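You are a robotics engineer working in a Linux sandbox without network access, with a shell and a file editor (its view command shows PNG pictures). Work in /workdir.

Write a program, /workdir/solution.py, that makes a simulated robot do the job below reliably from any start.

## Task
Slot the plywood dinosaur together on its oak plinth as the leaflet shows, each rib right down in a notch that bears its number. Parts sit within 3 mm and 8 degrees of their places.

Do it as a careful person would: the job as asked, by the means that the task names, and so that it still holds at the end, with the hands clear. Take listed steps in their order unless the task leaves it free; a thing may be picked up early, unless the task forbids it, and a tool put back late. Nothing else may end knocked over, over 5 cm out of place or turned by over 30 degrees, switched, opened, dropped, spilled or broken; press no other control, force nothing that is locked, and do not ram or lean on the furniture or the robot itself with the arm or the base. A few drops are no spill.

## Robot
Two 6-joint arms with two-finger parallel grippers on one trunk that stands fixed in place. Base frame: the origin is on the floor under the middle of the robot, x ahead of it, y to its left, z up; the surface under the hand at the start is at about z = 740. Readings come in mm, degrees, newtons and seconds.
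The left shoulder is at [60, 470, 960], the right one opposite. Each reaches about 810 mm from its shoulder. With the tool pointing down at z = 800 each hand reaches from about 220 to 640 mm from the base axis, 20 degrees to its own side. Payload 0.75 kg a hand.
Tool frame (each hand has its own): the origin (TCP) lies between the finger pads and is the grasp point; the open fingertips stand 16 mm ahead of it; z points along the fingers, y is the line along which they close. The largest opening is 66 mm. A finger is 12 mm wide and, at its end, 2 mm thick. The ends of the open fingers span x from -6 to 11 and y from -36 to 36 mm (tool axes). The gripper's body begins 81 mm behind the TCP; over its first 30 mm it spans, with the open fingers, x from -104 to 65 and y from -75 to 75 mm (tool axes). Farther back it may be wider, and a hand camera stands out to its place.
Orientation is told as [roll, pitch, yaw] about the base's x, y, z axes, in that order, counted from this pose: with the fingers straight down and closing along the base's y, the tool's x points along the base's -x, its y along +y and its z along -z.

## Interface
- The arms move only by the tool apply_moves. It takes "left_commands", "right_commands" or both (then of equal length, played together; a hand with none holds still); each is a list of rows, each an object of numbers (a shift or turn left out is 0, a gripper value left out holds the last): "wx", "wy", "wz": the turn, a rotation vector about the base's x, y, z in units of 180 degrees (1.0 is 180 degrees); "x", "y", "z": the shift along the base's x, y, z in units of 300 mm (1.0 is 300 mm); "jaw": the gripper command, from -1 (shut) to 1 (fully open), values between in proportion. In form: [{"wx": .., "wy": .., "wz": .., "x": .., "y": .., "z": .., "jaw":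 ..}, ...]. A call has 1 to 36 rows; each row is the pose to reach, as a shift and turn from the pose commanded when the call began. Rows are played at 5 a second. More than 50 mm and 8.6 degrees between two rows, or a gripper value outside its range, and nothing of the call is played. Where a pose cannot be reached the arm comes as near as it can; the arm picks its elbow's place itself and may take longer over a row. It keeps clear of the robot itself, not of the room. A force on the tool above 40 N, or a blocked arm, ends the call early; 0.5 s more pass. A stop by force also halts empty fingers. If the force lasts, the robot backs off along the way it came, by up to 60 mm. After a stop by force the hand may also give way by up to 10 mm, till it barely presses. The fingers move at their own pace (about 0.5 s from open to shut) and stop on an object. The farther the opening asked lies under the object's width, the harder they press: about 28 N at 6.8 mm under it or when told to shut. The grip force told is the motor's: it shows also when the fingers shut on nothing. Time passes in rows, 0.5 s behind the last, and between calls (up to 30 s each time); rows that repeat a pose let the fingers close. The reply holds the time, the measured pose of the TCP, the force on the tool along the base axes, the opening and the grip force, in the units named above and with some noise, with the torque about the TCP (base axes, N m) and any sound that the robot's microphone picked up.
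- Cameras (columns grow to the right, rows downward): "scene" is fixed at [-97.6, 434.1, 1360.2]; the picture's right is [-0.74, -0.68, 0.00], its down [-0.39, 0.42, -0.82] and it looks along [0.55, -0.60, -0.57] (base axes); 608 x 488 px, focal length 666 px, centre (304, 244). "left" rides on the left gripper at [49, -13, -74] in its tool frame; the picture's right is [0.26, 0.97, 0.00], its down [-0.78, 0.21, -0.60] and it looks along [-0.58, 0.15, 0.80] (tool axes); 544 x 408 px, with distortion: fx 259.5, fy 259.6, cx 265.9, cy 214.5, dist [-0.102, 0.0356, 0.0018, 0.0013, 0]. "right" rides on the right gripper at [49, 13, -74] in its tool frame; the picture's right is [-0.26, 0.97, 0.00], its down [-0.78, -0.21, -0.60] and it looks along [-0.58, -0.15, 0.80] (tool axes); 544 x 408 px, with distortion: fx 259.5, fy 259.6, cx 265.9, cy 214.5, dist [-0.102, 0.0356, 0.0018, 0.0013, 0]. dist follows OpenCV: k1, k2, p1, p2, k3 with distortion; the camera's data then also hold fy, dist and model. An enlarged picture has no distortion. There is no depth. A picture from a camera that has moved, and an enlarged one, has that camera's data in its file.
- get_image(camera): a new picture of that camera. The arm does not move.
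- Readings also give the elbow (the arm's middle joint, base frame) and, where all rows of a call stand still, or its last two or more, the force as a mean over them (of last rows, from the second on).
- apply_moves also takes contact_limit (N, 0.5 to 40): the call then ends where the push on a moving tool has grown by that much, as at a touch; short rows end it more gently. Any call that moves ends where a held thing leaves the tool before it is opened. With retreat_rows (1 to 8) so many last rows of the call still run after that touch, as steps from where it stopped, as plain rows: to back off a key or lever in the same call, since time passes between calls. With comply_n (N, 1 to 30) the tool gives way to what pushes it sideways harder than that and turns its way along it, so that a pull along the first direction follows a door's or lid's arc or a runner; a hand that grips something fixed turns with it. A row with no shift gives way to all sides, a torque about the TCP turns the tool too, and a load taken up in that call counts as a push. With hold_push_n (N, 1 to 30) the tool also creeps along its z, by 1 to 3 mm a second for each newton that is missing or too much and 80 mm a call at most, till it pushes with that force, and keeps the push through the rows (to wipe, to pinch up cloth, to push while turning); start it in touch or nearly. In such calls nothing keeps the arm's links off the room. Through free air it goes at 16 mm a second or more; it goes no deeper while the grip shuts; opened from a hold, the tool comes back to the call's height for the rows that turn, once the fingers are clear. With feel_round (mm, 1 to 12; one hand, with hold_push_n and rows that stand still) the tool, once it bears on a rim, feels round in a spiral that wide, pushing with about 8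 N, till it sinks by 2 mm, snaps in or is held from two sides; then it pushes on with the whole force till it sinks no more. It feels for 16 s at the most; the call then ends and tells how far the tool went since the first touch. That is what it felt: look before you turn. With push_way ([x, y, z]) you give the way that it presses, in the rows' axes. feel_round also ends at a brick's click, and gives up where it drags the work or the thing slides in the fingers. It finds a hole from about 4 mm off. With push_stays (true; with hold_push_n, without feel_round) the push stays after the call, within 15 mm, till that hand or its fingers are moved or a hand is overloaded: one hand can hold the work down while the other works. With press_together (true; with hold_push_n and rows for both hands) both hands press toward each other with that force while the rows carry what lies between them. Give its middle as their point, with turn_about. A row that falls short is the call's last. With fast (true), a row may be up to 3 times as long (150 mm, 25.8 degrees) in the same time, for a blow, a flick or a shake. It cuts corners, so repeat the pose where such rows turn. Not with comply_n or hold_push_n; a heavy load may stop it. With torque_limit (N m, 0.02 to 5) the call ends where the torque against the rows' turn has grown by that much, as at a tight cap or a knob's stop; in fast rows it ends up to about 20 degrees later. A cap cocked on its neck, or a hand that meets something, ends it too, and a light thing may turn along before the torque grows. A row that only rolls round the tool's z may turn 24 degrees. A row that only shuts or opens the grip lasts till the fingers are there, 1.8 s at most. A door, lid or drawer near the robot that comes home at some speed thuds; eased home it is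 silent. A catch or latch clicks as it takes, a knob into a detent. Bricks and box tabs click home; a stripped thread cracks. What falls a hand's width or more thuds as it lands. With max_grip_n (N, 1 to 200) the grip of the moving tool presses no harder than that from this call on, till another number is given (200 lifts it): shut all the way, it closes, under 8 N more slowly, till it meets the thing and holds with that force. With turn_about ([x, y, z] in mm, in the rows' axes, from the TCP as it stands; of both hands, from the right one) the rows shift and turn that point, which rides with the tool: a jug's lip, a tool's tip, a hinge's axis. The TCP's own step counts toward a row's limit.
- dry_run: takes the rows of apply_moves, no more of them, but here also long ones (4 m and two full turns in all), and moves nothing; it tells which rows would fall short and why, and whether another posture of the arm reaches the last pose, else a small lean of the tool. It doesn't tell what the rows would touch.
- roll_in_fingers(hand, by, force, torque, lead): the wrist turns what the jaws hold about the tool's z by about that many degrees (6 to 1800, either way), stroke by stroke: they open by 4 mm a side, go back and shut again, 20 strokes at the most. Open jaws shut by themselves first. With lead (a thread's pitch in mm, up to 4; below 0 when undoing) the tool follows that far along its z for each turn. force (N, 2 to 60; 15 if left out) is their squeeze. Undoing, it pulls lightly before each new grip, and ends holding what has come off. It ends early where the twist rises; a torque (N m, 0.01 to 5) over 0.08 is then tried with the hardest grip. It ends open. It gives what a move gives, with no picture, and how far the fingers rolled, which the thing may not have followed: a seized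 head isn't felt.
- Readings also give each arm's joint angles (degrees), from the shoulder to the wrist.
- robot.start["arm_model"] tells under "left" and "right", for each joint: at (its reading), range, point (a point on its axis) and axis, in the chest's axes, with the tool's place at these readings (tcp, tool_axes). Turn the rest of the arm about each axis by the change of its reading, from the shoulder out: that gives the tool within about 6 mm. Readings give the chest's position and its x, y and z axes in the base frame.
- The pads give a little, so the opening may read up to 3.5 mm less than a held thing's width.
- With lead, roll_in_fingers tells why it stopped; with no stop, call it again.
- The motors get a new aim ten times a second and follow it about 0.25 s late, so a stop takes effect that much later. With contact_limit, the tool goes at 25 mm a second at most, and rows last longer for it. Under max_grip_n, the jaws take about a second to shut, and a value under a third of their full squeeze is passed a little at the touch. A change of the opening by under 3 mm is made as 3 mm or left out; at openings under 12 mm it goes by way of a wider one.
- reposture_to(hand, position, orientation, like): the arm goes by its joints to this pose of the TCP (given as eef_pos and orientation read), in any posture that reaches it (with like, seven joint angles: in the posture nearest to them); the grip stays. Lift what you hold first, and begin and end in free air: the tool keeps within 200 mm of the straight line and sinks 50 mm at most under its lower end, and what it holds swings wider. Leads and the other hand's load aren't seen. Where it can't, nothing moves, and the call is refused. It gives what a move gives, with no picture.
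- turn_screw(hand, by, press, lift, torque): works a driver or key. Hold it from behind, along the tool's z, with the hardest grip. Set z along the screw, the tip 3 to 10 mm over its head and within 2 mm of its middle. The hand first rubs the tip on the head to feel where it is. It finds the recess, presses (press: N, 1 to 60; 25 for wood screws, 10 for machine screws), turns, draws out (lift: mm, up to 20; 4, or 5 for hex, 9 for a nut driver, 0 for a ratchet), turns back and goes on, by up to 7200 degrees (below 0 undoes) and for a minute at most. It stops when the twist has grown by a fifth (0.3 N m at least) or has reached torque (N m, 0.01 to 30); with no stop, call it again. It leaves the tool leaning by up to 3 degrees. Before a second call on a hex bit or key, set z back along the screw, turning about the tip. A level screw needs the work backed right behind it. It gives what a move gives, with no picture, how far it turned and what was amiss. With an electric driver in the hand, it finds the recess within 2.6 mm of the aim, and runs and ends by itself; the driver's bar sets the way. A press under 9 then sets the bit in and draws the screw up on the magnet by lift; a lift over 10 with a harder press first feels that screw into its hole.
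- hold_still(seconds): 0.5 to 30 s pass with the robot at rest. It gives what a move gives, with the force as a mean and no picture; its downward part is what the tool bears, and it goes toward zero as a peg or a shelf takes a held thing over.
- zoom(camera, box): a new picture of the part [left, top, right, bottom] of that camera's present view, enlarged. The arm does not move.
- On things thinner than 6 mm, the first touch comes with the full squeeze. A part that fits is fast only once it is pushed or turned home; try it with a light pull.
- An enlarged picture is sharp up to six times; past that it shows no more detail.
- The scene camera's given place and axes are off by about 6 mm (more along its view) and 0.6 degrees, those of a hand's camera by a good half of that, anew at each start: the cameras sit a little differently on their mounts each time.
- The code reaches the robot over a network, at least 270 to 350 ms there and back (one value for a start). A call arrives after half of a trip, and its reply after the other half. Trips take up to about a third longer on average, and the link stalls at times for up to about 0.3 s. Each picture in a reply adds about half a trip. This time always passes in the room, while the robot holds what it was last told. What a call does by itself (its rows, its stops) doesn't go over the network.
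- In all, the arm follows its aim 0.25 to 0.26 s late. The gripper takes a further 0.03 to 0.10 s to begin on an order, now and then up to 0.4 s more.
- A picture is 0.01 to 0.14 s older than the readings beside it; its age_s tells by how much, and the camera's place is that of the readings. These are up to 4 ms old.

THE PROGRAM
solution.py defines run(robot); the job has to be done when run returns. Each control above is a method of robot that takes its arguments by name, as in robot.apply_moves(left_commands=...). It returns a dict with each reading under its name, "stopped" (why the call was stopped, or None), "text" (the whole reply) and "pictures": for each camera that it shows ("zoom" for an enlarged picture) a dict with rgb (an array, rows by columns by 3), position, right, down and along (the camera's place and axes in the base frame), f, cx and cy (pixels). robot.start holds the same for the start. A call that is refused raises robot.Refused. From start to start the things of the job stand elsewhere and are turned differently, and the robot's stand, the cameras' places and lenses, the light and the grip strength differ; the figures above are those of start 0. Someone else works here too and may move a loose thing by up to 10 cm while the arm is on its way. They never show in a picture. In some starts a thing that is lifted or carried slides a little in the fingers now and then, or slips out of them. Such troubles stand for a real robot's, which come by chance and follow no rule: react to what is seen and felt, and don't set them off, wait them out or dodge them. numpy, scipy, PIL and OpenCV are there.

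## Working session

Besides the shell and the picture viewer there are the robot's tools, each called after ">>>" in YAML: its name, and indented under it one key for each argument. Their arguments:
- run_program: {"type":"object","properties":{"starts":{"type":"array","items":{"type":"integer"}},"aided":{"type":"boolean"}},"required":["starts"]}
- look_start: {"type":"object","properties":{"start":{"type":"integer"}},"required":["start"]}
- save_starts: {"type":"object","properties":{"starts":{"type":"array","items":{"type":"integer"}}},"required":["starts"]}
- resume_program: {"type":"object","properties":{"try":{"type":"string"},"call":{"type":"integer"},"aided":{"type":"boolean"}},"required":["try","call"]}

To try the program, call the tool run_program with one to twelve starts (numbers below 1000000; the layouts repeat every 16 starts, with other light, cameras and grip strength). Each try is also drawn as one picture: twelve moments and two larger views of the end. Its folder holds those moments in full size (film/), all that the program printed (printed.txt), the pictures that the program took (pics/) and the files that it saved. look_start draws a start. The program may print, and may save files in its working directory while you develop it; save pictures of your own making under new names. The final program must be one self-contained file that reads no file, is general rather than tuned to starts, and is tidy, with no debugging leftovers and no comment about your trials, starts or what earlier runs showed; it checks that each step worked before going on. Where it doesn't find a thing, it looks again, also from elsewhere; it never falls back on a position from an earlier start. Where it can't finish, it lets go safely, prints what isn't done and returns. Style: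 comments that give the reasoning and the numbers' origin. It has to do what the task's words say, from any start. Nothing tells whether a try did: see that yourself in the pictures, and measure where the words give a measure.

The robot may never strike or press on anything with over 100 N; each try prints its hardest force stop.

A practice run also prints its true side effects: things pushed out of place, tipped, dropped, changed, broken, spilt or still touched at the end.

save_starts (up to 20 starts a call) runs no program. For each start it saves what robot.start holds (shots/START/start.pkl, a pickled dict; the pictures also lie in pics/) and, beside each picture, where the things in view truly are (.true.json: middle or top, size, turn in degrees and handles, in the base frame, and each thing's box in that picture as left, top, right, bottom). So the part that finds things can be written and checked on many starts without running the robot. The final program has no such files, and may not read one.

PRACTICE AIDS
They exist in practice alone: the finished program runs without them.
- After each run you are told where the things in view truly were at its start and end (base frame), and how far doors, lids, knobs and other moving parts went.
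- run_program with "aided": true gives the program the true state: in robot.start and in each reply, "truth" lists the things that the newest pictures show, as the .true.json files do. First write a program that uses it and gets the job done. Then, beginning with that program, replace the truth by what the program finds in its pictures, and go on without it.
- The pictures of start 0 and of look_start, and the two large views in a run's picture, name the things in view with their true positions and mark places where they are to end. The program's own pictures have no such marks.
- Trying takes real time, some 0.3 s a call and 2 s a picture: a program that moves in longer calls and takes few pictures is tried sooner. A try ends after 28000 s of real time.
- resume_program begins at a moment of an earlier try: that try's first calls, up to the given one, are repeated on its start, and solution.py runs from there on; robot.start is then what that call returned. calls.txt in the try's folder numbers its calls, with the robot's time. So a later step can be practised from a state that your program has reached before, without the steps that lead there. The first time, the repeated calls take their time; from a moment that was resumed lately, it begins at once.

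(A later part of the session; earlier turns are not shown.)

```bash
cd /workdir; ls; cat build.sh; wc -l src/*.py dev/*.py; cat src/00_head.py src/10_solids.py src/20_kit.py
```

```text
__pycache__
build.sh
dev
dump.py
mont.py
pics
runs
shots
solution.py
src
start0
#!/bin/bash
# ./build.sh [dev tail files]
cd /workdir; cat src/*.py "$@" > solution.py; python3 -m py_compile solution.py
   94 src/00_head.py
  103 src/10_solids.py
   72 src/20_kit.py
  235 src/30_vision.py
  190 src/40_arm.py
  188 src/50_bench.py
   48 dev/an1.py
   21 dev/an2.py
   20 dev/an3.py
   11 dev/an4.py
   41 dev/base0.py
   84 dev/base1.py
   25 dev/shapes0.py
   65 dev/spy.py
   13 dev/t1.py
   11 dev/t2.py
  233 dev/vis1.py
 1454 total
"""Slots the plywood dinosaur together on its oak plinth, in the leaflet's order.

Lengths are in mm and poses are 4 x 4 matrices.
"""
import itertools

import cv2
import numpy as np
from scipy.optimize import least_squares, linear_sum_assignment
from scipy.spatial import ConvexHull
from scipy.spatial.transform import Rotation


class Trouble(Exception):
    """A step did not work; the text says what was seen or felt."""


# ---------------------------------------------------------------- poses

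def twist(six):
    """The pose made of a shift and a rotation vector."""
    pose = np.eye(4)
    pose[:3, :3] = cv2.Rodrigues(np.array(six[3:], float))[0]
    pose[:3, 3] = six[:3]
    return pose


def untwist(pose):
    return np.r_[pose[:3, 3], Rotation.from_matrix(pose[:3, :3]).as_rotvec()]


def shift(x=0.0, y=0.0, z=0.0):
    return twist([x, y, z, 0, 0, 0])


def turn(x=0.0, y=0.0, z=0.0):
    """A turn about the origin, as a rotation vector in degrees."""
    return twist(np.radians([0, 0, 0, x, y, z]))


def frame(origin, axes):
    """The pose with the given origin and (rounded) x, y and z axes."""
    u, _, v = np.linalg.svd(np.array(axes, float).T)
    pose = shift(*origin)
    pose[:3, :3] = u @ v
    return pose


def inverse(pose):
    back = np.eye(4)
    back[:3, :3] = pose[:3, :3].T
    back[:3, 3] = -pose[:3, 3] @ pose[:3, :3]
    return back


def place(pose, points):
    return np.asarray(points, float) @ pose[:3, :3].T + pose[:3, 3]


def step_to(goal, pose):
    """The shift and turn, along the outer axes, that take pose to goal."""
    return np.r_[goal[:3, 3] - pose[:3, 3], untwist(goal @ inverse(pose))[3:]]


def stepped(pose, six):
    return shift(*(pose[:3, 3] + six[:3])) @ twist(np.r_[0, 0, 0, six[3:]]) @ shift(*-pose[:3, 3]) @ pose


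def apart(one, other):
    """How far two poses differ: mm and degrees."""
    six = step_to(one, other)
    return np.linalg.norm(six[:3]), np.degrees(np.linalg.norm(six[3:]))


def line(start, end, mm, degrees):
    """Poses from start (left out) to end, at most so many mm and degrees apart."""
    count = int(np.ceil(max(np.max(np.divide(apart(start, end), (mm, degrees))), 1)))
    six = step_to(end, start)
    return [stepped(start, six * (k + 1) / count) for k in range(count)]


def heading(pose):
    """The direction of a pose's x axis over the table, in degrees."""
    return np.degrees(np.arctan2(pose[1, 0], pose[0, 0]))


def leeway(mm, degrees, pivot=np.eye(4)):
    """How a body may be off: standard deviations along and about the axes of a pivot in it,
    as a matrix that turns unit errors into twists of the body."""
    axes = pivot[:3, :3]
    carry = np.block([[axes, np.cross(pivot[:3, 3], axes.T).T], [np.zeros((3, 3)), axes]])
    return carry * np.r_[np.broadcast_to(mm, 3), np.radians(np.broadcast_to(degrees, 3))]


# ---------------------------------------------------------------- solids and bodies

BACKDROP, FACE, CUT, STAINED, HOLE, OAK, OAK_SIDE, RIM, BLACK = range(9)
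# How the materials look beside the grey table, measured in hand camera pictures as logarithms:
# brightness, red over green, green over blue. Differences of these ignore light and colour cast.
LOOKS = np.array([[0, 0, 0], [-.2, .17, .36], [.15, .16, .34], [-.7, .18, .15], [-1.2, .18, .2],
                  [-.2, .28, .34], [-.8, .27, .32], [-.3, .16, .32], [-1.2, 0, 0]])


def dotted(segments, pitch):
    """Points along straight edges, and the edges' directions there."""
    points, tangents = [], []
    for start, end in segments:
        length = np.linalg.norm(end - start)
        count = max(1, round(length / pitch))
        points += [start + (end - start) * (k + .5) / count for k in range(count)]
        tangents += [(end - start) / length] * count
    return np.array(points), np.array(tangents)


class Board:
    """A board cut to an outline. It stands in the x-z plane, or lies flat with its top at z = 0."""

    def __init__(self, outline, thickness, flat=False, holes=(), face=FACE, side=CUT, pitch=2.0):
        self.axes = np.eye(3) if flat else np.array([[1., 0, 0], [0, 0, -1], [0, 1, 0]])
        low, high = (-thickness, 0) if flat else (-thickness / 2, thickness / 2)
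        self.outline, self.face, self.side = np.array(outline, float), face, side
        self.sides = np.roll(self.outline, -1, 0) - self.outline
        self.holes = np.array(holes, float).reshape(-1, 2, 2)
        self.box = np.array([[*self.outline.min(0), low], [*self.outline.max(0), high]])
        rings = [np.c_[self.outline, np.full(len(self.outline), level)] for level in (low, high)]
        rings += [np.array([(a, b, high), (c, b, high), (c, d, high), (a, d, high)])
                  for (a, b), (c, d) in self.holes]
        rings = [ring @ self.axes.T for ring in rings]
        self.corners = np.vstack(rings[:2])
        segments = [pair for ring in rings for pair in zip(ring, np.roll(ring, -1, 0))]
        self.points, self.tangents = dotted(segments + list(zip(*rings[:2])), pitch)

    def cast(self, origin, rays):
        """Where rays from the origin first hit: depth (in ray lengths), facet and material."""
        depth, facet, material = np.full(len(rays), np.inf), *np.zeros((2, len(rays)), int)
        origin, rays = origin @ self.axes, rays @ self.axes + 1e-12
        slabs = (self.box[:, None] - origin) / rays
        enter, leave = np.maximum(slabs.min(0), 0), slabs.max(0)
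        near = np.flatnonzero(enter.max(1) < leave.min(1))
        rays, enter, leave = rays[near], enter[near, 2:], leave[near, 2:]
        away = self.outline - origin[:2]
        slant = rays[:, :1] * self.sides[:, 1] - rays[:, 1:2] * self.sides[:, 0] + 1e-12
        reach = (away[:, 0] * self.sides[:, 1] - away[:, 1] * self.sides[:, 0]) / slant
        share = (away[:, 0] * rays[:, 1:2] - away[:, 1] * rays[:, :1]) / slant
        crossed = (share >= 0) & (share < 1)
        # An odd number of crossings before the ray enters the board's plane: it lands on the face.
        on_face = (crossed & (reach < enter)).sum(1) % 2 == 1
        reach = np.where(crossed & (reach >= enter) & (reach < leave), reach, np.inf)
        spot = (origin[:2] + enter * rays[:, :2])[:, None]
        in_hole = ((spot > self.holes[:, 0]) & (spot < self.holes[:, 1])).all(2).any(1)
        depth[near] = np.where(on_face, enter[:, 0], reach.min(1))
        facet[near] = np.where(on_face, -1, reach.argmin(1))
        material[near] = np.where(on_face, np.where(in_hole, HOLE, self.face), self.side)
        return depth, facet, material


class Lump:
    """A convex piece of a black gripper. Only the edges listed are known well enough to be fitted."""

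    def __init__(self, corners, edges=()):
        self.corners = np.array(corners, float)
        self.planes = np.unique(ConvexHull(self.corners).equations.round(6), axis=0)
        self.points, self.tangents = (dotted(self.corners[list(edges)], 1.0) if edges
                                      else np.zeros((2, 0, 3)))

    def outside(self, points):
        """About how far points lie outside (below zero: inside)."""
        return (points @ self.planes[:, :3].T + self.planes[:, 3]).max(-1)

    def cast(self, origin, rays):
        slant = rays @ self.planes[:, :3].T + 1e-12
        reach = -(self.planes[:, :3] @ origin + self.planes[:, 3]) / slant
        enter = np.where(slant < 0, reach, -np.inf).max(1)
        leave = np.where(slant > 0, reach, np.inf).min(1)
        depth = np.where((enter < leave) & (enter > 0), enter, np.inf)
        return depth, np.zeros(len(rays), int), np.full(len(rays), BLACK)


class Body:
    """A solid (or a bare frame) with its pose in its parent; without a parent, in the room."""

    def __init__(self, solid=None, local=np.eye(4), parent=None, name=""):
        self.solid, self.local, self.parent, self.name = solid, local, parent, name

    @property
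    def pose(self):
        return self.local if self.parent is None else self.parent.pose @ self.local

    def rides_on(self, other):
        return self is other or (self.parent is not None and self.parent.rides_on(other))

    def hang_on(self, parent):
        """Changes the parent without moving."""
        self.local = self.pose if parent is None else inverse(parent.pose) @ self.pose
        self.parent = parent


# ---------------------------------------------------------------- the kit, as measured in close-ups

PLY = 6.0            # thickness of every part
SLOT = 3.3           # half the width of every slot and notch
LEG_PITCH = 66.0     # mortises, and the notches under the backbone, from the middle
SUNK = 12.0          # depth of the racks' slots and of the mortises
RACK_SLOTS = np.arange(-120, 121, 30)
# The backbone's notches from head to tail, for ribs 1 to 7, ribs 7 to 1 and the two spikes.
NOTCHES = np.r_[np.arange(-143, 144, 22), 169, 195]
RISE = [29, 34, 41, 49.4, 57.4, 63.75, 67.1]
FLOORS = np.r_[RISE, RISE[::-1], 23.8, 21.4]
TOOTH = 11.0         # height of the teeth over the notches' floors


def mirrored(half):
    return [*half, *[(-x, z) for x, z in half[::-1] if x > 0]]


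def oblong(x, y):
    return [(-x, -y), (x, -y), (x, y), (-x, y)]


def rib_outline(size):
    width, slot, crest = 16 + 5 * size, 18 + 6 * size, 23 + 3 * size
    neck, plate = slot + 14, 9.5 + size / 2
    return mirrored([(0, neck + crest), (plate, neck + .66 * crest), (plate, neck + .36 * crest), (7, neck),
                     (.57 * width, neck - 4), (.9 * width, 20 + 5 * size), (width, 9 + 3 * size),
                     (.8 * width, 0), (.6 * width, 0), (.63 * width, 2 + 3 * size), (.45 * width, slot - 19),
                     (5.5, slot - 13), (SLOT, slot - 10), (SLOT, slot)])


def backbone_outline():
    def notch(at, floor, fore, aft, way):
        return [(at - 6, fore), (at - SLOT, fore - 3 * way), (at - SLOT, floor),
                (at + SLOT, floor), (at + SLOT, aft - 3 * way), (at + 6, aft)]

    def back(at):
        return np.interp(at, np.r_[-166, NOTCHES, 212], np.r_[34.5, FLOORS + TOOTH, 30])

    points = [(-217.5, 21), (-200.8, 34.5), (-182.8, 39), (-166.3, 34.5)]
    for at, floor in zip(NOTCHES, FLOORS):
        points += notch(at, floor, back(at - 6), back(at + 6), 1)
    points += [(212, 30), (236, 37.5), (216, 15.3), (192, 7), (169, 8.7), (143, 11.3), (121, 14), (99, 17)]
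    belly = [(77, 20.5), *notch(LEG_PITCH, 34, 23.3, 21.7, -1)[::-1], (55, 24.5), (33, 28.2), (11, 30)]
    points += mirrored(belly) + [(-99, 17), (-121, 14), (-143, 11.3), (-166.8, 8.3)]
    return points + [(-178.8, 2.5), (-208.8, .5), (-211.5, 7), (-195.5, 11.3), (-215.5, 12.3)]


SHAPES = {f"rib {size}": Board(rib_outline(size), PLY) for size in range(1, 8)}
SHAPES["leg frame"] = Board(mirrored([(SLOT, 88), (SLOT, 97), (5.8, 100), (20, 100), (34, 86), (40, 58), (38, 12),
                                      (37, 0), (21, 0), (20, 12), (22, 48), (14, 66), (0, 70)]), PLY)
SHAPES["spike"] = Board(mirrored([(8, 38), (25, 63), (27, 61), (16, 22), (14, 0), (5.5, 0), (SLOT, 4), (SLOT, 22)]),
                        PLY)
BACKBONE = Board(backbone_outline(), PLY)
PLINTH = Board(mirrored([(148, -60), (160, -48), (160, 48), (148, 60)]), 22, True,
               [((x - 3.5, y - 9.5), (x + 3.5, y + 9.5)) for x, y in oblong(LEG_PITCH, 29)], OAK, OAK_SIDE, 3)
RACK = Board(oblong(140, 55), 18, True, [((x - 3.4, -46), (x + 3.4, 46)) for x in RACK_SLOTS], STAINED, RIM, 3)
STAND = Board(oblong(85, 25), 6, True, (), STAINED, RIM, 3)
UPRIGHT = Board([(-24, 0), (24, 0), (16, 45), (-16, 45)], PLY, face=STAINED)

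# The gripper in its tool frame. A finger is given for y > 0, with its pad at y = 0.
TIP = 16.0
FINGER = [Lump([(x, y, TIP) for y in (0, 1.56) for x in (-1.36, 8.65)]
               + [(x, y, -14) for y in (2.85, 15.1) for x in (-11.8, 14.6)],
               [(0, 1), (2, 3), (0, 2), (1, 3), (0, 4), (1, 5), (2, 6), (3, 7)]),
          Lump([(x, y, -14) for y in (2.85, 15.1) for x in (-11.8, 14.6)]
               + [(x, y, -42) for y in (3, 24) for x in (-20, 26)]
               + [(x, y, -81) for y in (3, 24) for x in (-22, 20)])]
GRIPPER = [Lump(list(itertools.product((-25, 25), (-75, 75), (-81, -111)))),
           Lump(list(itertools.product((-104, 25), (-25, 25), (-81, -150))))]
```

```bash
cd /workdir; cat src/30_vision.py src/40_arm.py
```

```text
# ---------------------------------------------------------------- seeing

def channels(rgb):
    """Brightness, red over green and green over blue, as logarithms (the 6 calms dark pixels)."""
    return np.log(rgb + 6) @ np.float32([[1 / 3, 1, 0], [1 / 3, -1, 1], [1 / 3, 0, -1]])


def sample(image, pixels):
    return cv2.remap(image, pixels.astype(np.float32), None, cv2.INTER_LINEAR, borderMode=cv2.BORDER_REPLICATE)


class View:
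    """An undistorted picture, the camera that took it and the grippers as they stood then."""

    def __init__(self, picture, camera, grippers):
        self.rgb = np.float32(picture["rgb"])
        self.focus, self.centre = picture["f"], np.array([picture["cx"], picture["cy"]]) - .5
        self.camera, self.grippers = camera, grippers

    def pixels(self, points):
        return points[..., :2] / np.maximum(points[..., 2:], 1) * self.focus + self.centre

    def rays(self, pixels):
        return np.c_[(pixels - self.centre) / self.focus, np.ones(len(pixels))]

    def within(self, pixels):
        return ((pixels > 3) & (pixels < np.array(self.rgb.shape[1::-1]) - 4)).all(-1)

    def cast(self, bodies, rays):
        """Depth, body, facet and material of what each ray meets first."""
        found = [np.full(len(rays), np.inf), *np.zeros((3, len(rays)), int)]
        for number, body in enumerate([*bodies, *self.grippers]):
            eye = inverse(body.pose) @ self.camera.pose
            depth, facet, material = body.solid.cast(eye[:3, 3], rays @ eye[:3, :3].T)
            nearer = depth < found[0]
            found = [np.where(nearer, new, old) for new, old in zip((depth, number + 1, facet, material), found)]
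        return found


class Edges:
    """Points on the edges of some bodies that a view should show, with the materials on both sides."""

    def __init__(self, view, scene, bodies, room=2.0):
        poses = [inverse(view.camera.pose) @ body.pose for body in bodies]
        self.view, self.bodies = view, bodies
        self.owner = np.concatenate([np.full(len(body.solid.points), k) for k, body in enumerate(bodies)])
        self.points = np.vstack([place(pose, body.solid.points) for pose, body in zip(poses, bodies)])
        self.along = np.vstack([body.solid.tangents @ pose[:3, :3].T for pose, body in zip(poses, bodies)])
        self.pixels = view.pixels(self.points)
        self.keep((self.points[:, 2] > 20) & view.within(self.pixels))
        self.keep(view.cast(scene, self.points)[0] > 1 - .15 / self.points[:, 2])
        self.along = view.pixels(self.points + .1 * self.along) - self.pixels
        length = np.linalg.norm(self.along, axis=1) + 1e-9
        self.along /= length[:, None]
        self.across = self.along[:, ::-1] * (1, -1)
        beside = np.vstack([self.pixels + self.across * offset for offset in (-room, -.05, .05, room)])
        _, body, facet, material = (found.reshape(4, -1) for found in view.cast(scene, view.rays(beside)))
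        self.sides = material[1:3].T
        # An edge between two pieces of plywood shows only by its shading, so it is a weak witness.
        self.clear = (material[1] != material[2]) & ~np.isin(self.sides, (FACE, CUT)).all(1)
        self.keep((material[0] == material[1]) & (material[2] == material[3])
                  & (self.clear | (body[1] != body[2]) | (facet[1] != facet[2]))
                  & (self.sides != BLACK).any(1) & (length * self.points[:, 2] / view.focus > .025))

    def keep(self, chosen):
        for name, value in vars(self).items():
            if isinstance(value, np.ndarray):
                setattr(self, name, value[chosen])

    def slopes(self, free):
        """Pixels by which each edge moves across itself per unit error of the free bodies."""
        x, y, z = self.points.T
        pull = np.c_[self.across, -(self.across[:, 0] * x + self.across[:, 1] * y) / z]
        pull *= (self.view.focus / z)[:, None]
        blocks = []
        for body, spread in free.items():
            pose = inverse(self.view.camera.pose) @ body.pose
            local = pull @ pose[:3, :3]
            carried = np.array([owner.rides_on(body) for owner in self.bodies], int)[self.owner]
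            sign = carried - self.view.camera.rides_on(body)
            blocks.append(np.c_[local, np.cross(place(inverse(pose), self.points), local)] @ spread * sign[:, None])
        return np.hstack(blocks)

    def profile(self, reach, pitch):
        """How much each place across each edge looks like that edge (0 to 1), and its steepness there."""
        pad = round(2.5 / pitch)
        offsets = np.arange(-reach / pitch - pad, reach / pitch + pad + 1) * pitch
        spots = self.pixels[:, None] + self.across[:, None] * offsets[:, None]
        rgb = sum(sample(self.view.rgb, spots + self.along[:, None] * side) for side in (-1.2, 0, 1.2)) / 3

        def at(*steps):
            return sum(rgb[:, pad + k:len(offsets) - pad + k] for k in steps) / len(steps)

        jump = channels(at(pad, pad - 1)) - channels(at(-pad, 1 - pad))
        wanted = (LOOKS[self.sides[:, 1]] - LOOKS[self.sides[:, 0]])[:, None]
        # Brightness changes with shading, most of all behind things; blur takes up to half the colour.
        light = np.where((self.sides == BACKDROP).any(1), .5, .35)[:, None]
        tint = np.select([(self.sides == BLACK).any(1), (self.sides == HOLE).any(1)], [.15, .09], .04)[:, None]
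        miss, colour = jump[..., 1:] - .85 * wanted[..., 1:], .25 * wanted[..., 1:]
        misfit = (miss ** 2).sum(2) - (miss * colour).sum(2) ** 2 / (tint ** 2 + (colour ** 2).sum(2))
        misfit = misfit / tint ** 2 + ((jump[..., 0] - wanted[..., 0]) / light) ** 2
        # A clear edge must also show a good part of its contrast, the right way round.
        keen = wanted / np.dstack([light, tint, tint]) ** 2
        contrast = (jump * keen).sum(2) / ((wanted * keen).sum(2) + 1e-9)
        contrast = np.where(self.clear[:, None], np.clip(2.5 * contrast - .25, 0, 1), 1)
        one = round(1 / pitch)
        slope = (at(one) - at(-one)) / (rgb.mean(1, keepdims=True) + 6)
        steep = np.sqrt(slope.mean(2) ** 2 + 6 * slope.var(2))
        likeness = np.exp(-misfit / 4) * contrast * steep ** 2 / (steep ** 2 + .1 ** 2)
        return likeness * self.view.within(spots[:, pad:len(offsets) - pad]), steep

    def matches(self, reach):
        """The three likeliest places of each edge within reach: offsets in pixels, and scores."""
        likeness, steep = self.profile(reach + .5, .5)
        before, here, after = steep[:, :-2], steep[:, 1:-1], steep[:, 2:]
        score = np.where((here > before) & (here >= after), likeness[:, 1:-1], 0)
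        bend = np.minimum(before - 2 * here + after, -1e-6)
        offset = np.arange(-reach, reach + .1, .5) + np.clip(.25 * (before - after) / bend, -.5, .5)
        best = np.argsort(-score, 1)[:, :3]
        return np.take_along_axis(offset, best, 1), np.take_along_axis(score, best, 1)


def visible_edges(views, scene, bodies, room=2.0):
    return [edges for edges in (Edges(view, scene, bodies, room) for view in views) if len(edges.owner)]


def support(views, scene, bodies):
    """Of the clear edge points that the views should show: the share found within a pixel, and their number."""
    found = []
    for edges in visible_edges(views, scene, bodies):
        found += list((edges.matches(1)[1][:, 0] > .15)[edges.clear])
    return sum(found) / max(len(found), 1), len(found)


def nudge(free, errors):
    for (body, spread), part in zip(free.items(), errors.reshape(len(free), -1)):
        body.local = body.local @ twist(spread @ part)


def rough_errors(views, scene, bodies, free):
    """Searches the whole leeway for the errors that put most clear edges on likely places."""
    reach, slopes, tables = 70, [], []
    for edges in visible_edges(views, scene, bodies, room=3.0):
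        edges.keep(np.flatnonzero(edges.clear)[::1 + edges.clear.sum() // 300])
        if len(edges.owner):
            slopes.append(edges.slopes(free))
            tables.append(np.float32(edges.profile(reach, 1)[0]))
    if not slopes:
        return np.zeros(6 * len(free))
    slopes, table = np.vstack(slopes), np.vstack(tables)
    chance = np.random.default_rng(0)
    trials = chance.normal(size=(6000, slopes.shape[1]))
    # The best trials breed, in ever narrower steps and with ever less allowance in pixels.
    for allowance, scatter in ((4, .3), (3, .2), (2, .12), (1, .07), (1, .04), (1, 0)):
        eased = cv2.GaussianBlur(cv2.dilate(table, np.ones((1, 2 * allowance + 1))), (0, 1), allowance)
        columns = np.clip(np.rint(trials @ slopes.T).astype(int) + reach, 0, 2 * reach)
        merit = eased[np.arange(len(table)), columns].mean(1) - .003 * (trials ** 2).sum(1)
        trials = np.repeat(trials[np.argsort(-merit)[:30]], 70, 0)
        trials[1:] += chance.normal(size=trials[1:].shape) * scatter
    return trials[0]


def fit(views, scene, bodies, free, search=False):
    """Moves the free bodies (a dict of their leeways) till the edges of bodies lie on those in the views.
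    Returns the information gained, in the leeways' units."""
    total = np.zeros(6 * len(free))
    gained = np.zeros((len(total), len(total)))
    if search:
        total = rough_errors(views, scene, bodies, free)
        nudge(free, total)
    for reach in (8, 4, 3):
        seen = visible_edges(views, scene, bodies)
        if not seen:
            break
        slopes = np.vstack([edges.slopes(free) for edges in seen])
        offsets, scores = (np.vstack(part) for part in zip(*(edges.matches(reach) for edges in seen)))
        scores *= np.where(np.concatenate([edges.clear for edges in seen]), 1, .3 * (reach < 8))[:, None]
        errors = np.zeros(len(total))
        # Each point leans to the match nearest to the present guess; far matches fade out step by step.
        for width in np.geomspace(.6 * reach, max(.5, reach / 6), 8):
            lean = scores * np.exp(-.5 * ((offsets - (slopes @ errors)[:, None]) / width) ** 2)
            trust = lean.sum(1) + 1e-9
            weight = .3 * scores[:, 0] * trust / (trust + .1)
            gained = slopes.T @ (slopes * weight[:, None])
            wish = slopes.T @ (weight * (lean * offsets).sum(1) / trust)
            errors = np.linalg.solve(gained + np.eye(len(total)), wish - total)
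        nudge(free, errors)
        total = total + errors
    return gained


def wood_map(view, materials):
    """Per pixel, how much it looks like one of the materials."""
    looks = channels(cv2.GaussianBlur(view.rgb, (0, 0), 1.2))
    # Wood is yellower than all else, so the least yellow third of the lit pixels shows the cast of grey.
    lit = looks[looks[..., 0] > np.percentile(looks[..., 0], 40)]
    looks -= np.median(lit[lit[:, 2] <= np.percentile(lit[:, 2], 33)], 0)
    misfit = (((looks[..., None, :] - LOOKS) / (.4, .05, .08)) ** 2).sum(-1)
    odds = np.exp(-misfit / 2) + 1e-4 * (np.arange(len(LOOKS)) == BACKDROP)
    odds[..., [HOLE, OAK_SIDE, RIM]] = 0
    return np.float32(odds[..., list(materials)].sum(-1) / odds.sum(-1))


def likely_places(view, bodies, materials, turns, count=3):
    """Poses on the table where a patch of the materials has the plan of the bodies, best first.
    The first body carries the others and keeps its height."""
    cell, start = 3.0, bodies[0].pose
    height = start[2, 3]
    x, y = np.meshgrid(np.arange(100, 800, cell), np.arange(-850, 450, cell))
    points = place(inverse(view.camera.pose), np.dstack([x, y, np.full_like(x, height)]))
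    pixels = view.pixels(points)
    shown = view.within(pixels) & (points[..., 2] > 50)
    shown[shown] = view.cast([], points[shown])[0] > 1
    wood = sample(wood_map(view, materials), pixels)
    found = []
    for angle in turns:
        plan = np.zeros((181, 181), np.uint8)
        for body in bodies:
            corners = place(turn(z=angle) @ shift(*-start[:3, 3]) @ body.pose, body.solid.corners)
            for ring in np.split(np.int32(np.rint(corners[:, :2] / cell)) + 90, 2):
                cv2.fillPoly(plan, [ring], 1)
        around = np.float32(cv2.dilate(plan, np.ones((13, 13))) - cv2.dilate(plan, np.ones((3, 3))))
        merit = (cv2.filter2D((wood - .2) * shown, -1, np.float32(plan / plan.sum()), borderType=0)
                 - cv2.filter2D(wood * shown, -1, around / around.sum(), borderType=0))
        for _ in range(count):
            top = np.unravel_index(merit.argmax(), merit.shape)
            found.append((merit[top], shift(x[top], y[top], height) @ turn(z=angle) @ shift(*-start[:3, 3]) @ start))
            merit[np.hypot(x - x[top], y - y[top]) < 60] = -1
    best = []
    for merit, pose in sorted(found, key=lambda entry: -entry[0]):
        if merit > .15 and len(best) < count and all(np.any(np.greater(apart(pose, other), 30)) for other in best):
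            best.append(pose)
    return best


# ---------------------------------------------------------------- the arms

DOWN = turn(y=180)   # fingers straight down, closing along y, the camera on the side of -x
JOINTS = [0, 1, 3, 4, 5, 6]   # the third of the seven readings is a dummy


def pointing(yaw=0.0, lean=0.0):
    """The tool turned about the vertical, with its wrist leaning to the camera's side."""
    return turn(z=yaw) @ turn(y=-lean) @ DOWN


class Arm:
    """An arm that is told and tells true poses: it makes up for the errors of its readings and for friction."""

    def __init__(self, robot, side):
        self.robot, self.side = robot, side
        start = robot.start
        model, chest = start["arm_model"][side], frame(start["chest position"], start["chest axes"])
        self.zero, self.limits = np.radians(model["at"])[JOINTS], np.radians(model["range"])[JOINTS]
        self.pivots = place(chest, np.array(model["point"])[JOINTS])
        self.axes = np.array(model["axis"])[JOINTS] @ chest[:3, :3].T
        self.axes /= np.linalg.norm(self.axes, axis=1, keepdims=True)
        self.tool = chest @ frame(model["tcp"], model["tool_axes"])
        # The readings' errors: zeros of the joints, a twist of the base, a twist of the tool.
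        self.errors = np.zeros(18)
        # Friction lets each joint stand anywhere within +-play of its aim; dragged tells at which end it is.
        self.play, self.dragged = np.radians([.12, .8, .45, .15, .25, .15]), np.zeros(6)
        self.sag = np.zeros(6)
        self.lens = picture = start["pictures"][side]
        self.held, self.mount = None, np.eye(4)
        self.read(start)
        self.aim = self.reading
        self.mount = inverse(self.reading) @ frame(picture["position"], [picture[k] for k in ("right", "down", "along")])
        self.read(start)

    def chain(self, angles):
        """The tool's pose as it would be read at these joint angles, and its Jacobian."""
        pose, pivots, axes = np.eye(4), [], []
        for pivot, axis, angle in zip(self.pivots, self.axes, angles - self.zero):
            pivots.append(place(pose, pivot))
            axes.append(pose[:3, :3] @ axis)
            joint = twist([0, 0, 0, *axis * angle])
            joint[:3, 3] = pivot - joint[:3, :3] @ pivot
            pose = pose @ joint
        pose = pose @ self.tool
        return pose, np.hstack([np.cross(axes, pose[:3, 3] - pivots), axes]).T

    def unchain(self, pose, angles):
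        """The joint angles near the given ones at which pose would be read, or None."""
        scale = np.repeat([1, 200], 3)   # a turn counts as the way of the wrist, 200 mm behind the TCP
        for _ in range(40):
            reached, slopes = self.chain(angles)
            miss, slopes = step_to(pose, reached) * scale, slopes * scale[:, None]
            if np.abs(miss).max() < .01:
                return angles
            change = np.linalg.solve(slopes.T @ slopes + 4 * np.eye(6), slopes.T @ miss)
            angles = angles + change / max(1, np.abs(change).max() / .3)
        return None

    def true_pose(self, angles):
        return twist(self.errors[6:12]) @ self.chain(angles + self.errors[:6])[0] @ twist(self.errors[12:])

    def angles_for(self, pose, near):
        """Joint readings for a true pose, or None. The elbow stays bent by 18 degrees: nearer to
        straight, making up for sag and friction would ask for poses out of reach."""
        bare = inverse(twist(self.errors[6:12])) @ pose @ inverse(twist(self.errors[12:]))
        angles = self.unchain(bare, near + self.errors[:6])
        if angles is None:
            return None
        angles = angles - self.errors[:6]
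        spare = np.radians([3, 3, 16, 3, 3, 3])
        return angles if ((angles > self.limits[:, 0] + spare) & (angles < self.limits[:, 1] - .05)).all() else None

    def reaches(self, *poses):
        for pose in poses:
            # Start from a plain elbow-up posture that faces the pose.
            way = pose[:2, 3] - self.pivots[0, :2]
            bearing = np.arctan2(way[1], way[0])
            yaw = np.arctan2(-pose[0, 1], pose[1, 1])
            if self.angles_for(pose, np.array([bearing, .4, 1.3, 0, 1.2, bearing - yaw])) is None:
                return False
        return True

    def read(self, reply):
        """Takes in a reply's readings and sets up the gripper's bodies anew."""
        self.reading = shift(*reply[f"{self.side}_eef_pos"])
        self.reading[:3, :3] = Rotation.from_euler("xyz", reply[f"{self.side}_orientation"], True).as_matrix()
        self.reading = self.reading @ DOWN
        # The pose is read more finely than the joints are.
        rough = np.radians(reply[f"{self.side}_joint angles"])[JOINTS]
        fine = self.unchain(self.reading, rough)
        self.angles = rough if fine is None else fine
        self.gap = reply[f"{self.side}_finger_gap"]
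        self.rebuild()

    def rebuild(self):
        self.hand = Body(None, self.true_pose(self.angles))
        self.camera = Body(None, self.mount, self.hand)
        self.bodies = gripper_bodies(self.hand, self.gap)
        if self.held:
            self.held.parent = self.hand

    @property
    def pose(self):
        return self.hand.pose

    def plan(self, goals, pace):
        """Joint angles along straight lines through the goals."""
        path, angles, at = [], self.angles, self.pose
        for goal in goals:
            for pose in line(at, goal, pace, 6):
                angles = self.angles_for(pose, angles)
                if angles is None:
                    raise Trouble(f"the {self.side} arm cannot reach {pose[:3, 3].round()}")
                path.append(angles)
            at = goal
        return path

    def send(self, aims, gap=None):
        """Plays poses, given as the robot reads them, as rows."""
        poses = [pose for start, end in zip([self.aim, *aims], aims) for pose in line(start, end, 45, 8)]
        for first in range(0, len(poses), 36):
            rows = []
            for pose in poses[first:first + 36]:
                six = step_to(pose, self.aim) / np.repeat([300, np.pi], 3)
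                rows.append(dict(zip(("x", "y", "z", "wx", "wy", "wz"), map(float, six))))
                if gap is not None:
                    rows[-1]["jaw"] = gap / 33 - 1
            reply = self.robot.apply_moves(**{f"{self.side}_commands": rows})
            self.aim = pose
            self.read(reply)
            if reply["stopped"] and "left the tool" not in reply["stopped"]:
                self.aim, self.sag, self.dragged = self.reading, np.zeros(6), np.zeros(6)
                raise Trouble(f"the {self.side} arm was stopped: {reply['stopped']}")

    def move(self, *goals, pace=35, gap=None, touching=False):
        """Goes through true poses, pace mm a row. Each joint's aim leads by its play, so that joints
        which turn back start with the others. Unless something is touched, what is left of the way
        corrects the play and the sag."""
        path = self.plan(goals, pace)
        before, dragged, aims = self.angles, self.dragged, []
        for last, angles in zip([before, *path], path):
            self.dragged = np.clip(self.dragged + (angles - last) / np.radians(.06), -1, 1)
            for point in ([angles] if aims else [last, angles]):
                aims.append(stepped(self.chain(point + self.play * self.dragged)[0], self.sag))
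        self.send(aims + aims[-1:], gap)
        if touching:
            return
        if np.abs(path[-1] - before).max() < np.radians(8):
            short = (path[-1] - self.angles) * self.dragged
            self.play = np.clip(self.play + .3 * short * (self.dragged * dragged < -.8), .001, .035)
        self.sag = step_to(self.aim, self.chain(self.angles + self.play * self.dragged)[0])

    def settle(self, goal, mm=.6, degrees=.5, pace=12):
        """Goes to a pose near by, and corrects till it is there."""
        for _ in range(5):
            self.move(goal, pace=pace)
            if np.all(np.less(apart(goal, self.pose), (mm, degrees))):
                break

    def grip(self, gap):
        """Sets the opening; the arm holds still meanwhile."""
        self.send([self.aim] * 3, gap)

    def box_around(self, points):
        """The part of the camera's picture that shows the points, in the picture's own shape."""
        lens, size = self.lens, np.array(self.lens["rgb"].shape[1::-1], float)
        local = place(inverse(self.camera.pose), points)
        flat = local[:, :2] / np.maximum(local[:, 2:], 20)
        square = (flat ** 2).sum(1, keepdims=True)
        bent = flat * (1 + lens["dist"][0] * square + lens["dist"][1] * square ** 2)
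        pixels = np.clip(bent * lens["f"] + (lens["cx"], lens["cy"]), 0, size)
        span = size * np.clip((np.ptp(pixels, axis=0) / size).max() + .04, 1 / 6, 1)
        corner = np.clip((pixels.min(0) + pixels.max(0) - span) / 2, 0, size - span)
        return [*corner, *(corner + span)]

    def looking_at(self, point, height, yaw, lean):
        """The tool's pose, at a height, that has a point amid the picture's half that the fingers leave free."""
        pose = shift(z=height) @ pointing(yaw, lean)
        camera = pose @ self.mount
        sight = camera[:3, :3] @ (0, -.36, .93)
        seen = camera[:3, 3] + sight * (point[2] - camera[2, 3]) / sight[2]
        return shift(*(point - seen)) @ pose


def gripper_bodies(hand, gap):
    fingers = [Body(lump, shift(y=way * gap / 2) @ np.diag([1, way, 1, 1]), hand) for lump in FINGER for way in (1, -1)]
    return fingers + [Body(lump, np.eye(4), hand) for lump in GRIPPER]
```

```bash
cd /workdir; cat src/50_bench.py dev/spy.py dev/t2.py
```

```text
# ---------------------------------------------------------------- finding the things and calibrating the arms

TABLE = 740.0        # about; the survey measures it
CRUISE = 960.0       # fingertips at this height clear the racks and the finished model
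SEEN = .55           # share of its edges that a thing must show to count as found


class Bench:
    """The two arms and what stands on the table. The arms' readings are off by up to some degrees,
    but in a way that fixed errors of joints, base and tool explain to 0.3 mm. The survey finds those
    errors from views of the things that are screwed down, and with them where everything is."""

    def __init__(self, robot):
        self.robot = robot
        self.left, self.right = Arm(robot, "left"), Arm(robot, "right")
        self.things, self.fixtures, self.shots, self.sightings = [], [], [], []

    def view(self, arm, *bodies):
        """A picture from a hand's camera, enlarged round the bodies if any are given."""
        box = [0, 0, *arm.lens["rgb"].shape[1::-1]]
        if bodies:
            box = arm.box_around(np.vstack([place(body.pose, body.solid.corners) for body in bodies]))
        reply = self.robot.zoom(camera=arm.side, box=[float(edge) for edge in box])
        return View(reply["pictures"]["zoom"], arm.camera, self.left.bodies + self.right.bodies)

    def on(self, root):
        return [body for body in self.things if body.rides_on(root)]

    def travel(self, arm, goal, height=CRUISE):
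        """Up, across and down."""
        over = [shift(z=max(height - pose[2, 3], 0)) @ pose for pose in (arm.pose, goal)]
        arm.move(*over, goal)

    def look_at(self, arm, point, height, yaw, lean):
        """Takes the camera to face a point. Where the arm is too short, the hand leans more
        and turns so that the wrist comes nearer to the shoulder."""
        way = np.subtract(point[:2], arm.pivots[0, :2])
        bearing = np.degrees(np.arctan2(way[1], way[0]))
        for share in np.linspace(0, 1, 9):
            pose = arm.looking_at(np.array(point), height, yaw + share * (bearing - yaw), lean + share * (45 - lean))
            if arm.reaches(pose, shift(z=max(CRUISE - height, 0)) @ pose):
                self.travel(arm, pose)
                return True
        return False

    def find_mount(self, arm):
        """Fits the camera's place on the gripper to the outline of the open fingertips."""
        view, tips = self.view(arm), arm.bodies[:2]
        fit([view], [], tips, {arm.camera: leeway(3, .3)}, search=True)
        if support([view], [], tips)[0] < SEEN:
            arm.rebuild()
            return False
        arm.mount = arm.camera.local
        return True

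    def find(self, arm, bodies, materials, turns, looks, slack):
        """Looks from one place after another till it finds the bodies, which ride on the first of them."""
        root = bodies[0]
        scene = [body for body in self.things if body not in bodies] + bodies
        for look in looks:
            if not self.look_at(arm, *look):
                continue
            view, tried = self.view(arm), []
            for pose in likely_places(view, bodies, materials, turns):
                root.local = pose
                fit([view], scene, bodies, {root: slack}, search=True)
                share, count = support([view], scene, bodies)
                tried.append((share * count / (count + 40), root.local))
            merit, root.local = max(tried, key=lambda entry: entry[0], default=(0, root.local))
            if merit > .4:
                self.things = scene
                return view
        raise Trouble(f"the {root.name} is not to be found")

    def sight(self, arm, view, angles, root, slack=None):
        """Notes where a fixture lies as seen from the camera. With a slack, it is searched for."""
        before, bodies = root.local, self.on(root)
        spread = leeway(10, 3, inverse(root.pose) @ view.camera.parent.pose) if slack is None else slack
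        gained = fit([view], self.things, bodies, {root: spread}, search=slack is not None)
        share, count = support([view], self.things, bodies)
        if share * count / (count + 40) > .4:
            seen = inverse(view.camera.pose) @ root.pose
            # The readings' own scatter, 0.2 mm and 0.05 degrees at the camera, comes on top of the fit's.
            scatter = leeway(.2, .05, inverse(seen))
            doubt = spread @ np.linalg.inv(gained + 1e-3 * np.eye(6)) @ spread.T + scatter @ scatter.T
            self.sightings.append((arm, angles, root, inverse(seen), np.linalg.inv(np.linalg.cholesky(doubt))))
        root.local = before

    def adjust(self):
        """Solves for the arms' errors, the table's height and the fixtures' places from all sightings."""
        arms = (self.left, self.right)
        # Told: the hand is off by some mm and 2 to 6 degrees. The wrist's joints account for most of it.
        likely = np.r_[np.radians([1, 1, 1, 4, 3, 3]), [4] * 3, np.radians([.5] * 3), [4] * 3, np.radians([1] * 3)]

        def misfit(values):
            for arm, errors in zip(arms, values[:36].reshape(2, 18)):
                arm.errors = errors * likely
            for (root, height), (x, y, angle) in zip(self.fixtures, values[37:].reshape(-1, 3)):
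                root.local = shift(x, y, TABLE + values[36] + height) @ turn(z=angle)
            return np.concatenate([values[:36], values[36:37] / 3] + [
                weight @ untwist(back @ inverse(arm.true_pose(angles) @ arm.mount) @ root.pose)
                for arm, angles, root, back, weight in self.sightings])

        start = [arm.errors / likely for arm in arms] + [[0]]
        start += [[*root.pose[:2, 3], heading(root.pose)] for root, _ in self.fixtures]
        values = least_squares(misfit, np.concatenate(start), loss="soft_l1", f_scale=3, ftol=1e-4).x
        misfit(values)
        self.table = TABLE + values[36]
        for arm in arms:
            arm.rebuild()
        for arm, view, angles in self.shots:
            view.camera.parent.local = arm.true_pose(angles)

    def shoot(self, arm, root, view=None):
        """Adds a view of a fixture from where the arm stands to the calibration."""
        view = view or self.view(arm)
        self.shots.append((arm, view, arm.angles))
        self.sight(arm, view, arm.angles, root, leeway(7, 2.5, inverse(root.pose) @ arm.pose))

    def survey_fixture(self, arm, bodies, materials, turns, looks, height):
        view = self.find(arm, bodies, materials, turns, looks, leeway(12, 4))
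        self.fixtures.append((bodies[0], height))
        self.shoot(arm, bodies[0], view)
        self.adjust()
        return bodies[0]

    def circle(self, arm, root, stations):
        """Views of a fixture with the wrist turned and bent in different ways."""
        for yaw, lean in stations:
            if self.look_at(arm, root.pose[:3, 3], CRUISE - 10, yaw, lean):
                self.shoot(arm, root)
        self.adjust()

    def survey(self):
        left, right = self.left, self.right
        self.racks = {}
        for arm, way in ((left, 1), (right, -1)):
            arm.grip(66)
            spots = [(450, 100), (380, 250), (520, -20)] if arm is left else [(450, -540), (380, -380), (520, -650)]
            looks = [((x, y, TABLE), 1060, yaw, 0) for yaw in (-90, -50) for x, y in spots]
            if not any(self.look_at(arm, *look) and self.find_mount(arm) for look in looks):
                raise Trouble(f"the {arm.side} camera does not show its fingertips")
            rack = Body(RACK, shift(z=TABLE + 18), name=f"{arm.side} rack")
            self.racks[arm] = self.survey_fixture(arm, [rack], (STAINED, FACE, CUT), range(-90, 90, 5), looks, 18)
        self.circle(left, self.racks[left], [(-20, 5), (-110, 15), (-90, 45), (-70, 0)])
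        self.travel(left, shift(300, 330, 1000) @ pointing(-70, 30))
        self.circle(right, self.racks[right], [(-90, 30), (10, -15), (60, 20), (90, -10)])

        stand = Body(STAND, shift(z=TABLE + 6), name="backbone's stand")
        self.backbone = Body(BACKBONE, np.eye(4), stand, "backbone")
        uprights = [Body(UPRIGHT, shift(x) @ turn(z=90), stand) for x in (-LEG_PITCH, LEG_PITCH)]
        middle = (self.racks[left].pose[:3, 3] + self.racks[right].pose[:3, 3]) / 2
        looks = [(middle + (x, y, 0), 1060, 0, 5) for x in (80, -50) for y in (0, -120, 120)]
        self.stand = self.survey_fixture(right, [stand, self.backbone, *uprights], (STAINED, FACE, CUT),
                                         range(0, 360, 5), looks, 6)
        self.circle(right, stand, [(-25, 10), (25, 35), (70, 15)])
        self.circle(right, self.racks[left], [(90, 35)])
        self.travel(right, shift(300, -400, 1000) @ pointing())
        self.circle(left, stand, [(-65, 40)])

        self.parts = self.name_parts()
        # With the parts known and the views in place, every view tells more, and of every fixture.
        self.sightings = []
        for (arm, view, angles), (root, _) in itertools.product(self.shots, self.fixtures):
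            if support([view], self.things, self.on(root))[1] > 150:
                self.sight(arm, view, angles, root)
        self.adjust()

    def name_parts(self):
        """Tells the parts in the racks by their outlines; the kit has two of each."""
        kinds = [*SHAPES] * 2
        parts = [Body(None, shift(x, 0, -SUNK) @ turn(z=90), rack) for rack in self.racks.values() for x in RACK_SLOTS]
        views = {rack: [view for who, view, _ in self.shots if who is arm][:5] for arm, rack in self.racks.items()}
        # The first round knows nothing of what hides what; the second takes that from the first.
        for _ in range(2):
            shares = np.zeros((len(parts), len(SHAPES)))
            for row, part in zip(shares, parts):
                others = [part.parent] + [other for other in parts
                                          if other.solid and other.parent is part.parent and other is not part]
                for column, shape in enumerate(SHAPES.values()):
                    trial = Body(shape, part.local, part.parent)
                    row[column] = support(views[part.parent], others + [trial], [trial])[0]
            for part, column in zip(parts, linear_sum_assignment(-np.tile(shares, 2))[1]):
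                part.name, part.solid = kinds[column], SHAPES[kinds[column]]
        self.things += parts
        return parts



# ================= DEV ONLY =================
import pickle as _pk, time as _tm, os as _os, sys as _sys, traceback as _tb
np.set_printoptions(precision=2,suppress=True,linewidth=200)
class Spy:
    def __init__(s,robot,n=0):
        s.r=robot; s.start=robot.start; s.Refused=robot.Refused; s.n=n; s.t=robot.start.get('t',0); s.last=robot.start
    def __getattr__(s,k):
        if k.startswith('__'): raise AttributeError(k)
        f=getattr(s.r,k)
        def g(**kw):
            r=f(**kw); s.n+=1; s.t=r.get('t',s.t)
            if 't' in r and 'left_force' in r: s.last=r
            if r.get('stopped'): print('   !! stopped:',r['stopped'])
            if 'sound' in r['text'] or 'heard' in r['text']: print('   !! ',[l for l in r['text'].split('\n') if 'sound' in l or 'heard' in l])
            return r
        return g
    def __getstate__(s): return dict(n=s.n)
    def __setstate__(s,d): s.__dict__.update(d)
SPY=None; DRAW=True; _k=[0]
def overlay(view,scene,bodies,k=2):
    im=cv2.resize(np.uint8(view.rgb),None,fx=k,fy=k,interpolation=cv2.INTER_CUBIC)
    for e in visible_edges([view],scene,bodies,.06):
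        ok=e.matches(1)[1][:,0]>.15
        for u,c,o in zip((e.pixels+.5)*k-.5,e.clear,ok):
            cv2.circle(im,(int(u[0]*16),int(u[1]*16)),9*k,((0,255,0) if o else (255,0,0)) if c else (0,160,255),-1,cv2.LINE_AA,4)
    return im
def snap(name,view,scene,bodies,k=1):
    cv2.imwrite('o%03d_%s.jpg'%(SPY.n if SPY else 0,name.replace(' ','')),overlay(view,scene,bodies,k)[...,::-1],[cv2.IMWRITE_JPEG_QUALITY,92])
_fit=fit
def fit(views,scene,bodies,free,search=False):
    t=_tm.time(); b0={b:b.local for b in free}; g=_fit(views,scene,bodies,free,search); _k[0]+=1
    s='  fit%d@%d%s'%(_k[0],SPY.n if SPY else 0,' S' if search else '')
    for b in free:
        d=untwist(inverse(b0[b])@b.local); s+=' | %s d=%s %s'%(b.name,d[:3].round(1),np.degrees(d[3:]).round(1))
    s+=' sup '+' '.join('%.2f/%d'%support([v],scene,bodies) for v in views)
    print(s,'%.1fs'%(_tm.time()-t))
    if DRAW:
        for i,v in enumerate(views): snap('f%d_%d_%s'%(_k[0],i,list(free)[0].name),v,scene,bodies)
    return g
def _named():
    d={k:v for k,v in globals().items() if isinstance(v,(Board,Lump)) or (isinstance(v,type) and v.__module__==Board.__module__)}
    d.update({'S'+k:v for k,v in SHAPES.items()}); d.update({'F%d'%i:v for i,v in enumerate(FINGER)}); d.update({'G%d'%i:v for i,v in enumerate(GRIPPER)}); d['SPY']=SPY
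    return d
def save(obj,name):
    ids={id(v):k for k,v in _named().items() if v is not None}
    class P(_pk.Pickler):
        def persistent_id(s,o): return ids.get(id(o))
        def reducer_override(s,o):
            if isinstance(o,View):
                st=dict(vars(o)); st['rgb']=np.uint8(st['rgb']); return (object.__new__,(View,),st)
            if type(o).__module__==Board.__module__ and not isinstance(o,(type,BaseException)): return (object.__new__,(type(o),),vars(o))
            return NotImplemented
    with open(name,'wb') as f: P(f).dump((SPY.n if SPY else 0,obj))
def load(name):
    d=_named()
    class U(_pk.Unpickler):
        def persistent_load(s,k): return d.get(k)
    n,obj=U(open(name,'rb')).load()
    if SPY: SPY.n=n
    import gc
    for o in gc.get_objects():
        if isinstance(o,View): o.rgb=np.float32(o.rgb)
    return obj
def show_pose(M): return '%s %s'%(M[:3,3].round(1),np.degrees(untwist(M)[3:]).round(1))
def run(robot):
    global SPY
    SPY=robot=Spy(robot); t=_tm.time()
    b=Bench(robot); b.survey()
    print('survey',robot.n,'calls',robot.t,'s; real',_tm.time()-t)
    for arm in(b.left,b.right):
        e=arm.errors; print(arm.side,np.degrees(e[:6]),e[6:9],np.degrees(e[9:12]),e[12:15],np.degrees(e[15:]),'mount',show_pose(arm.mount))
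    for r,_ in b.fixtures: print(r.name,show_pose(r.pose))
    print([p.name for p in b.parts])
    b.travel(b.left,shift(330,250,1000)@pointing(-85,45))
    save(b,'bench.pkl'); print('saved at',robot.n)
```

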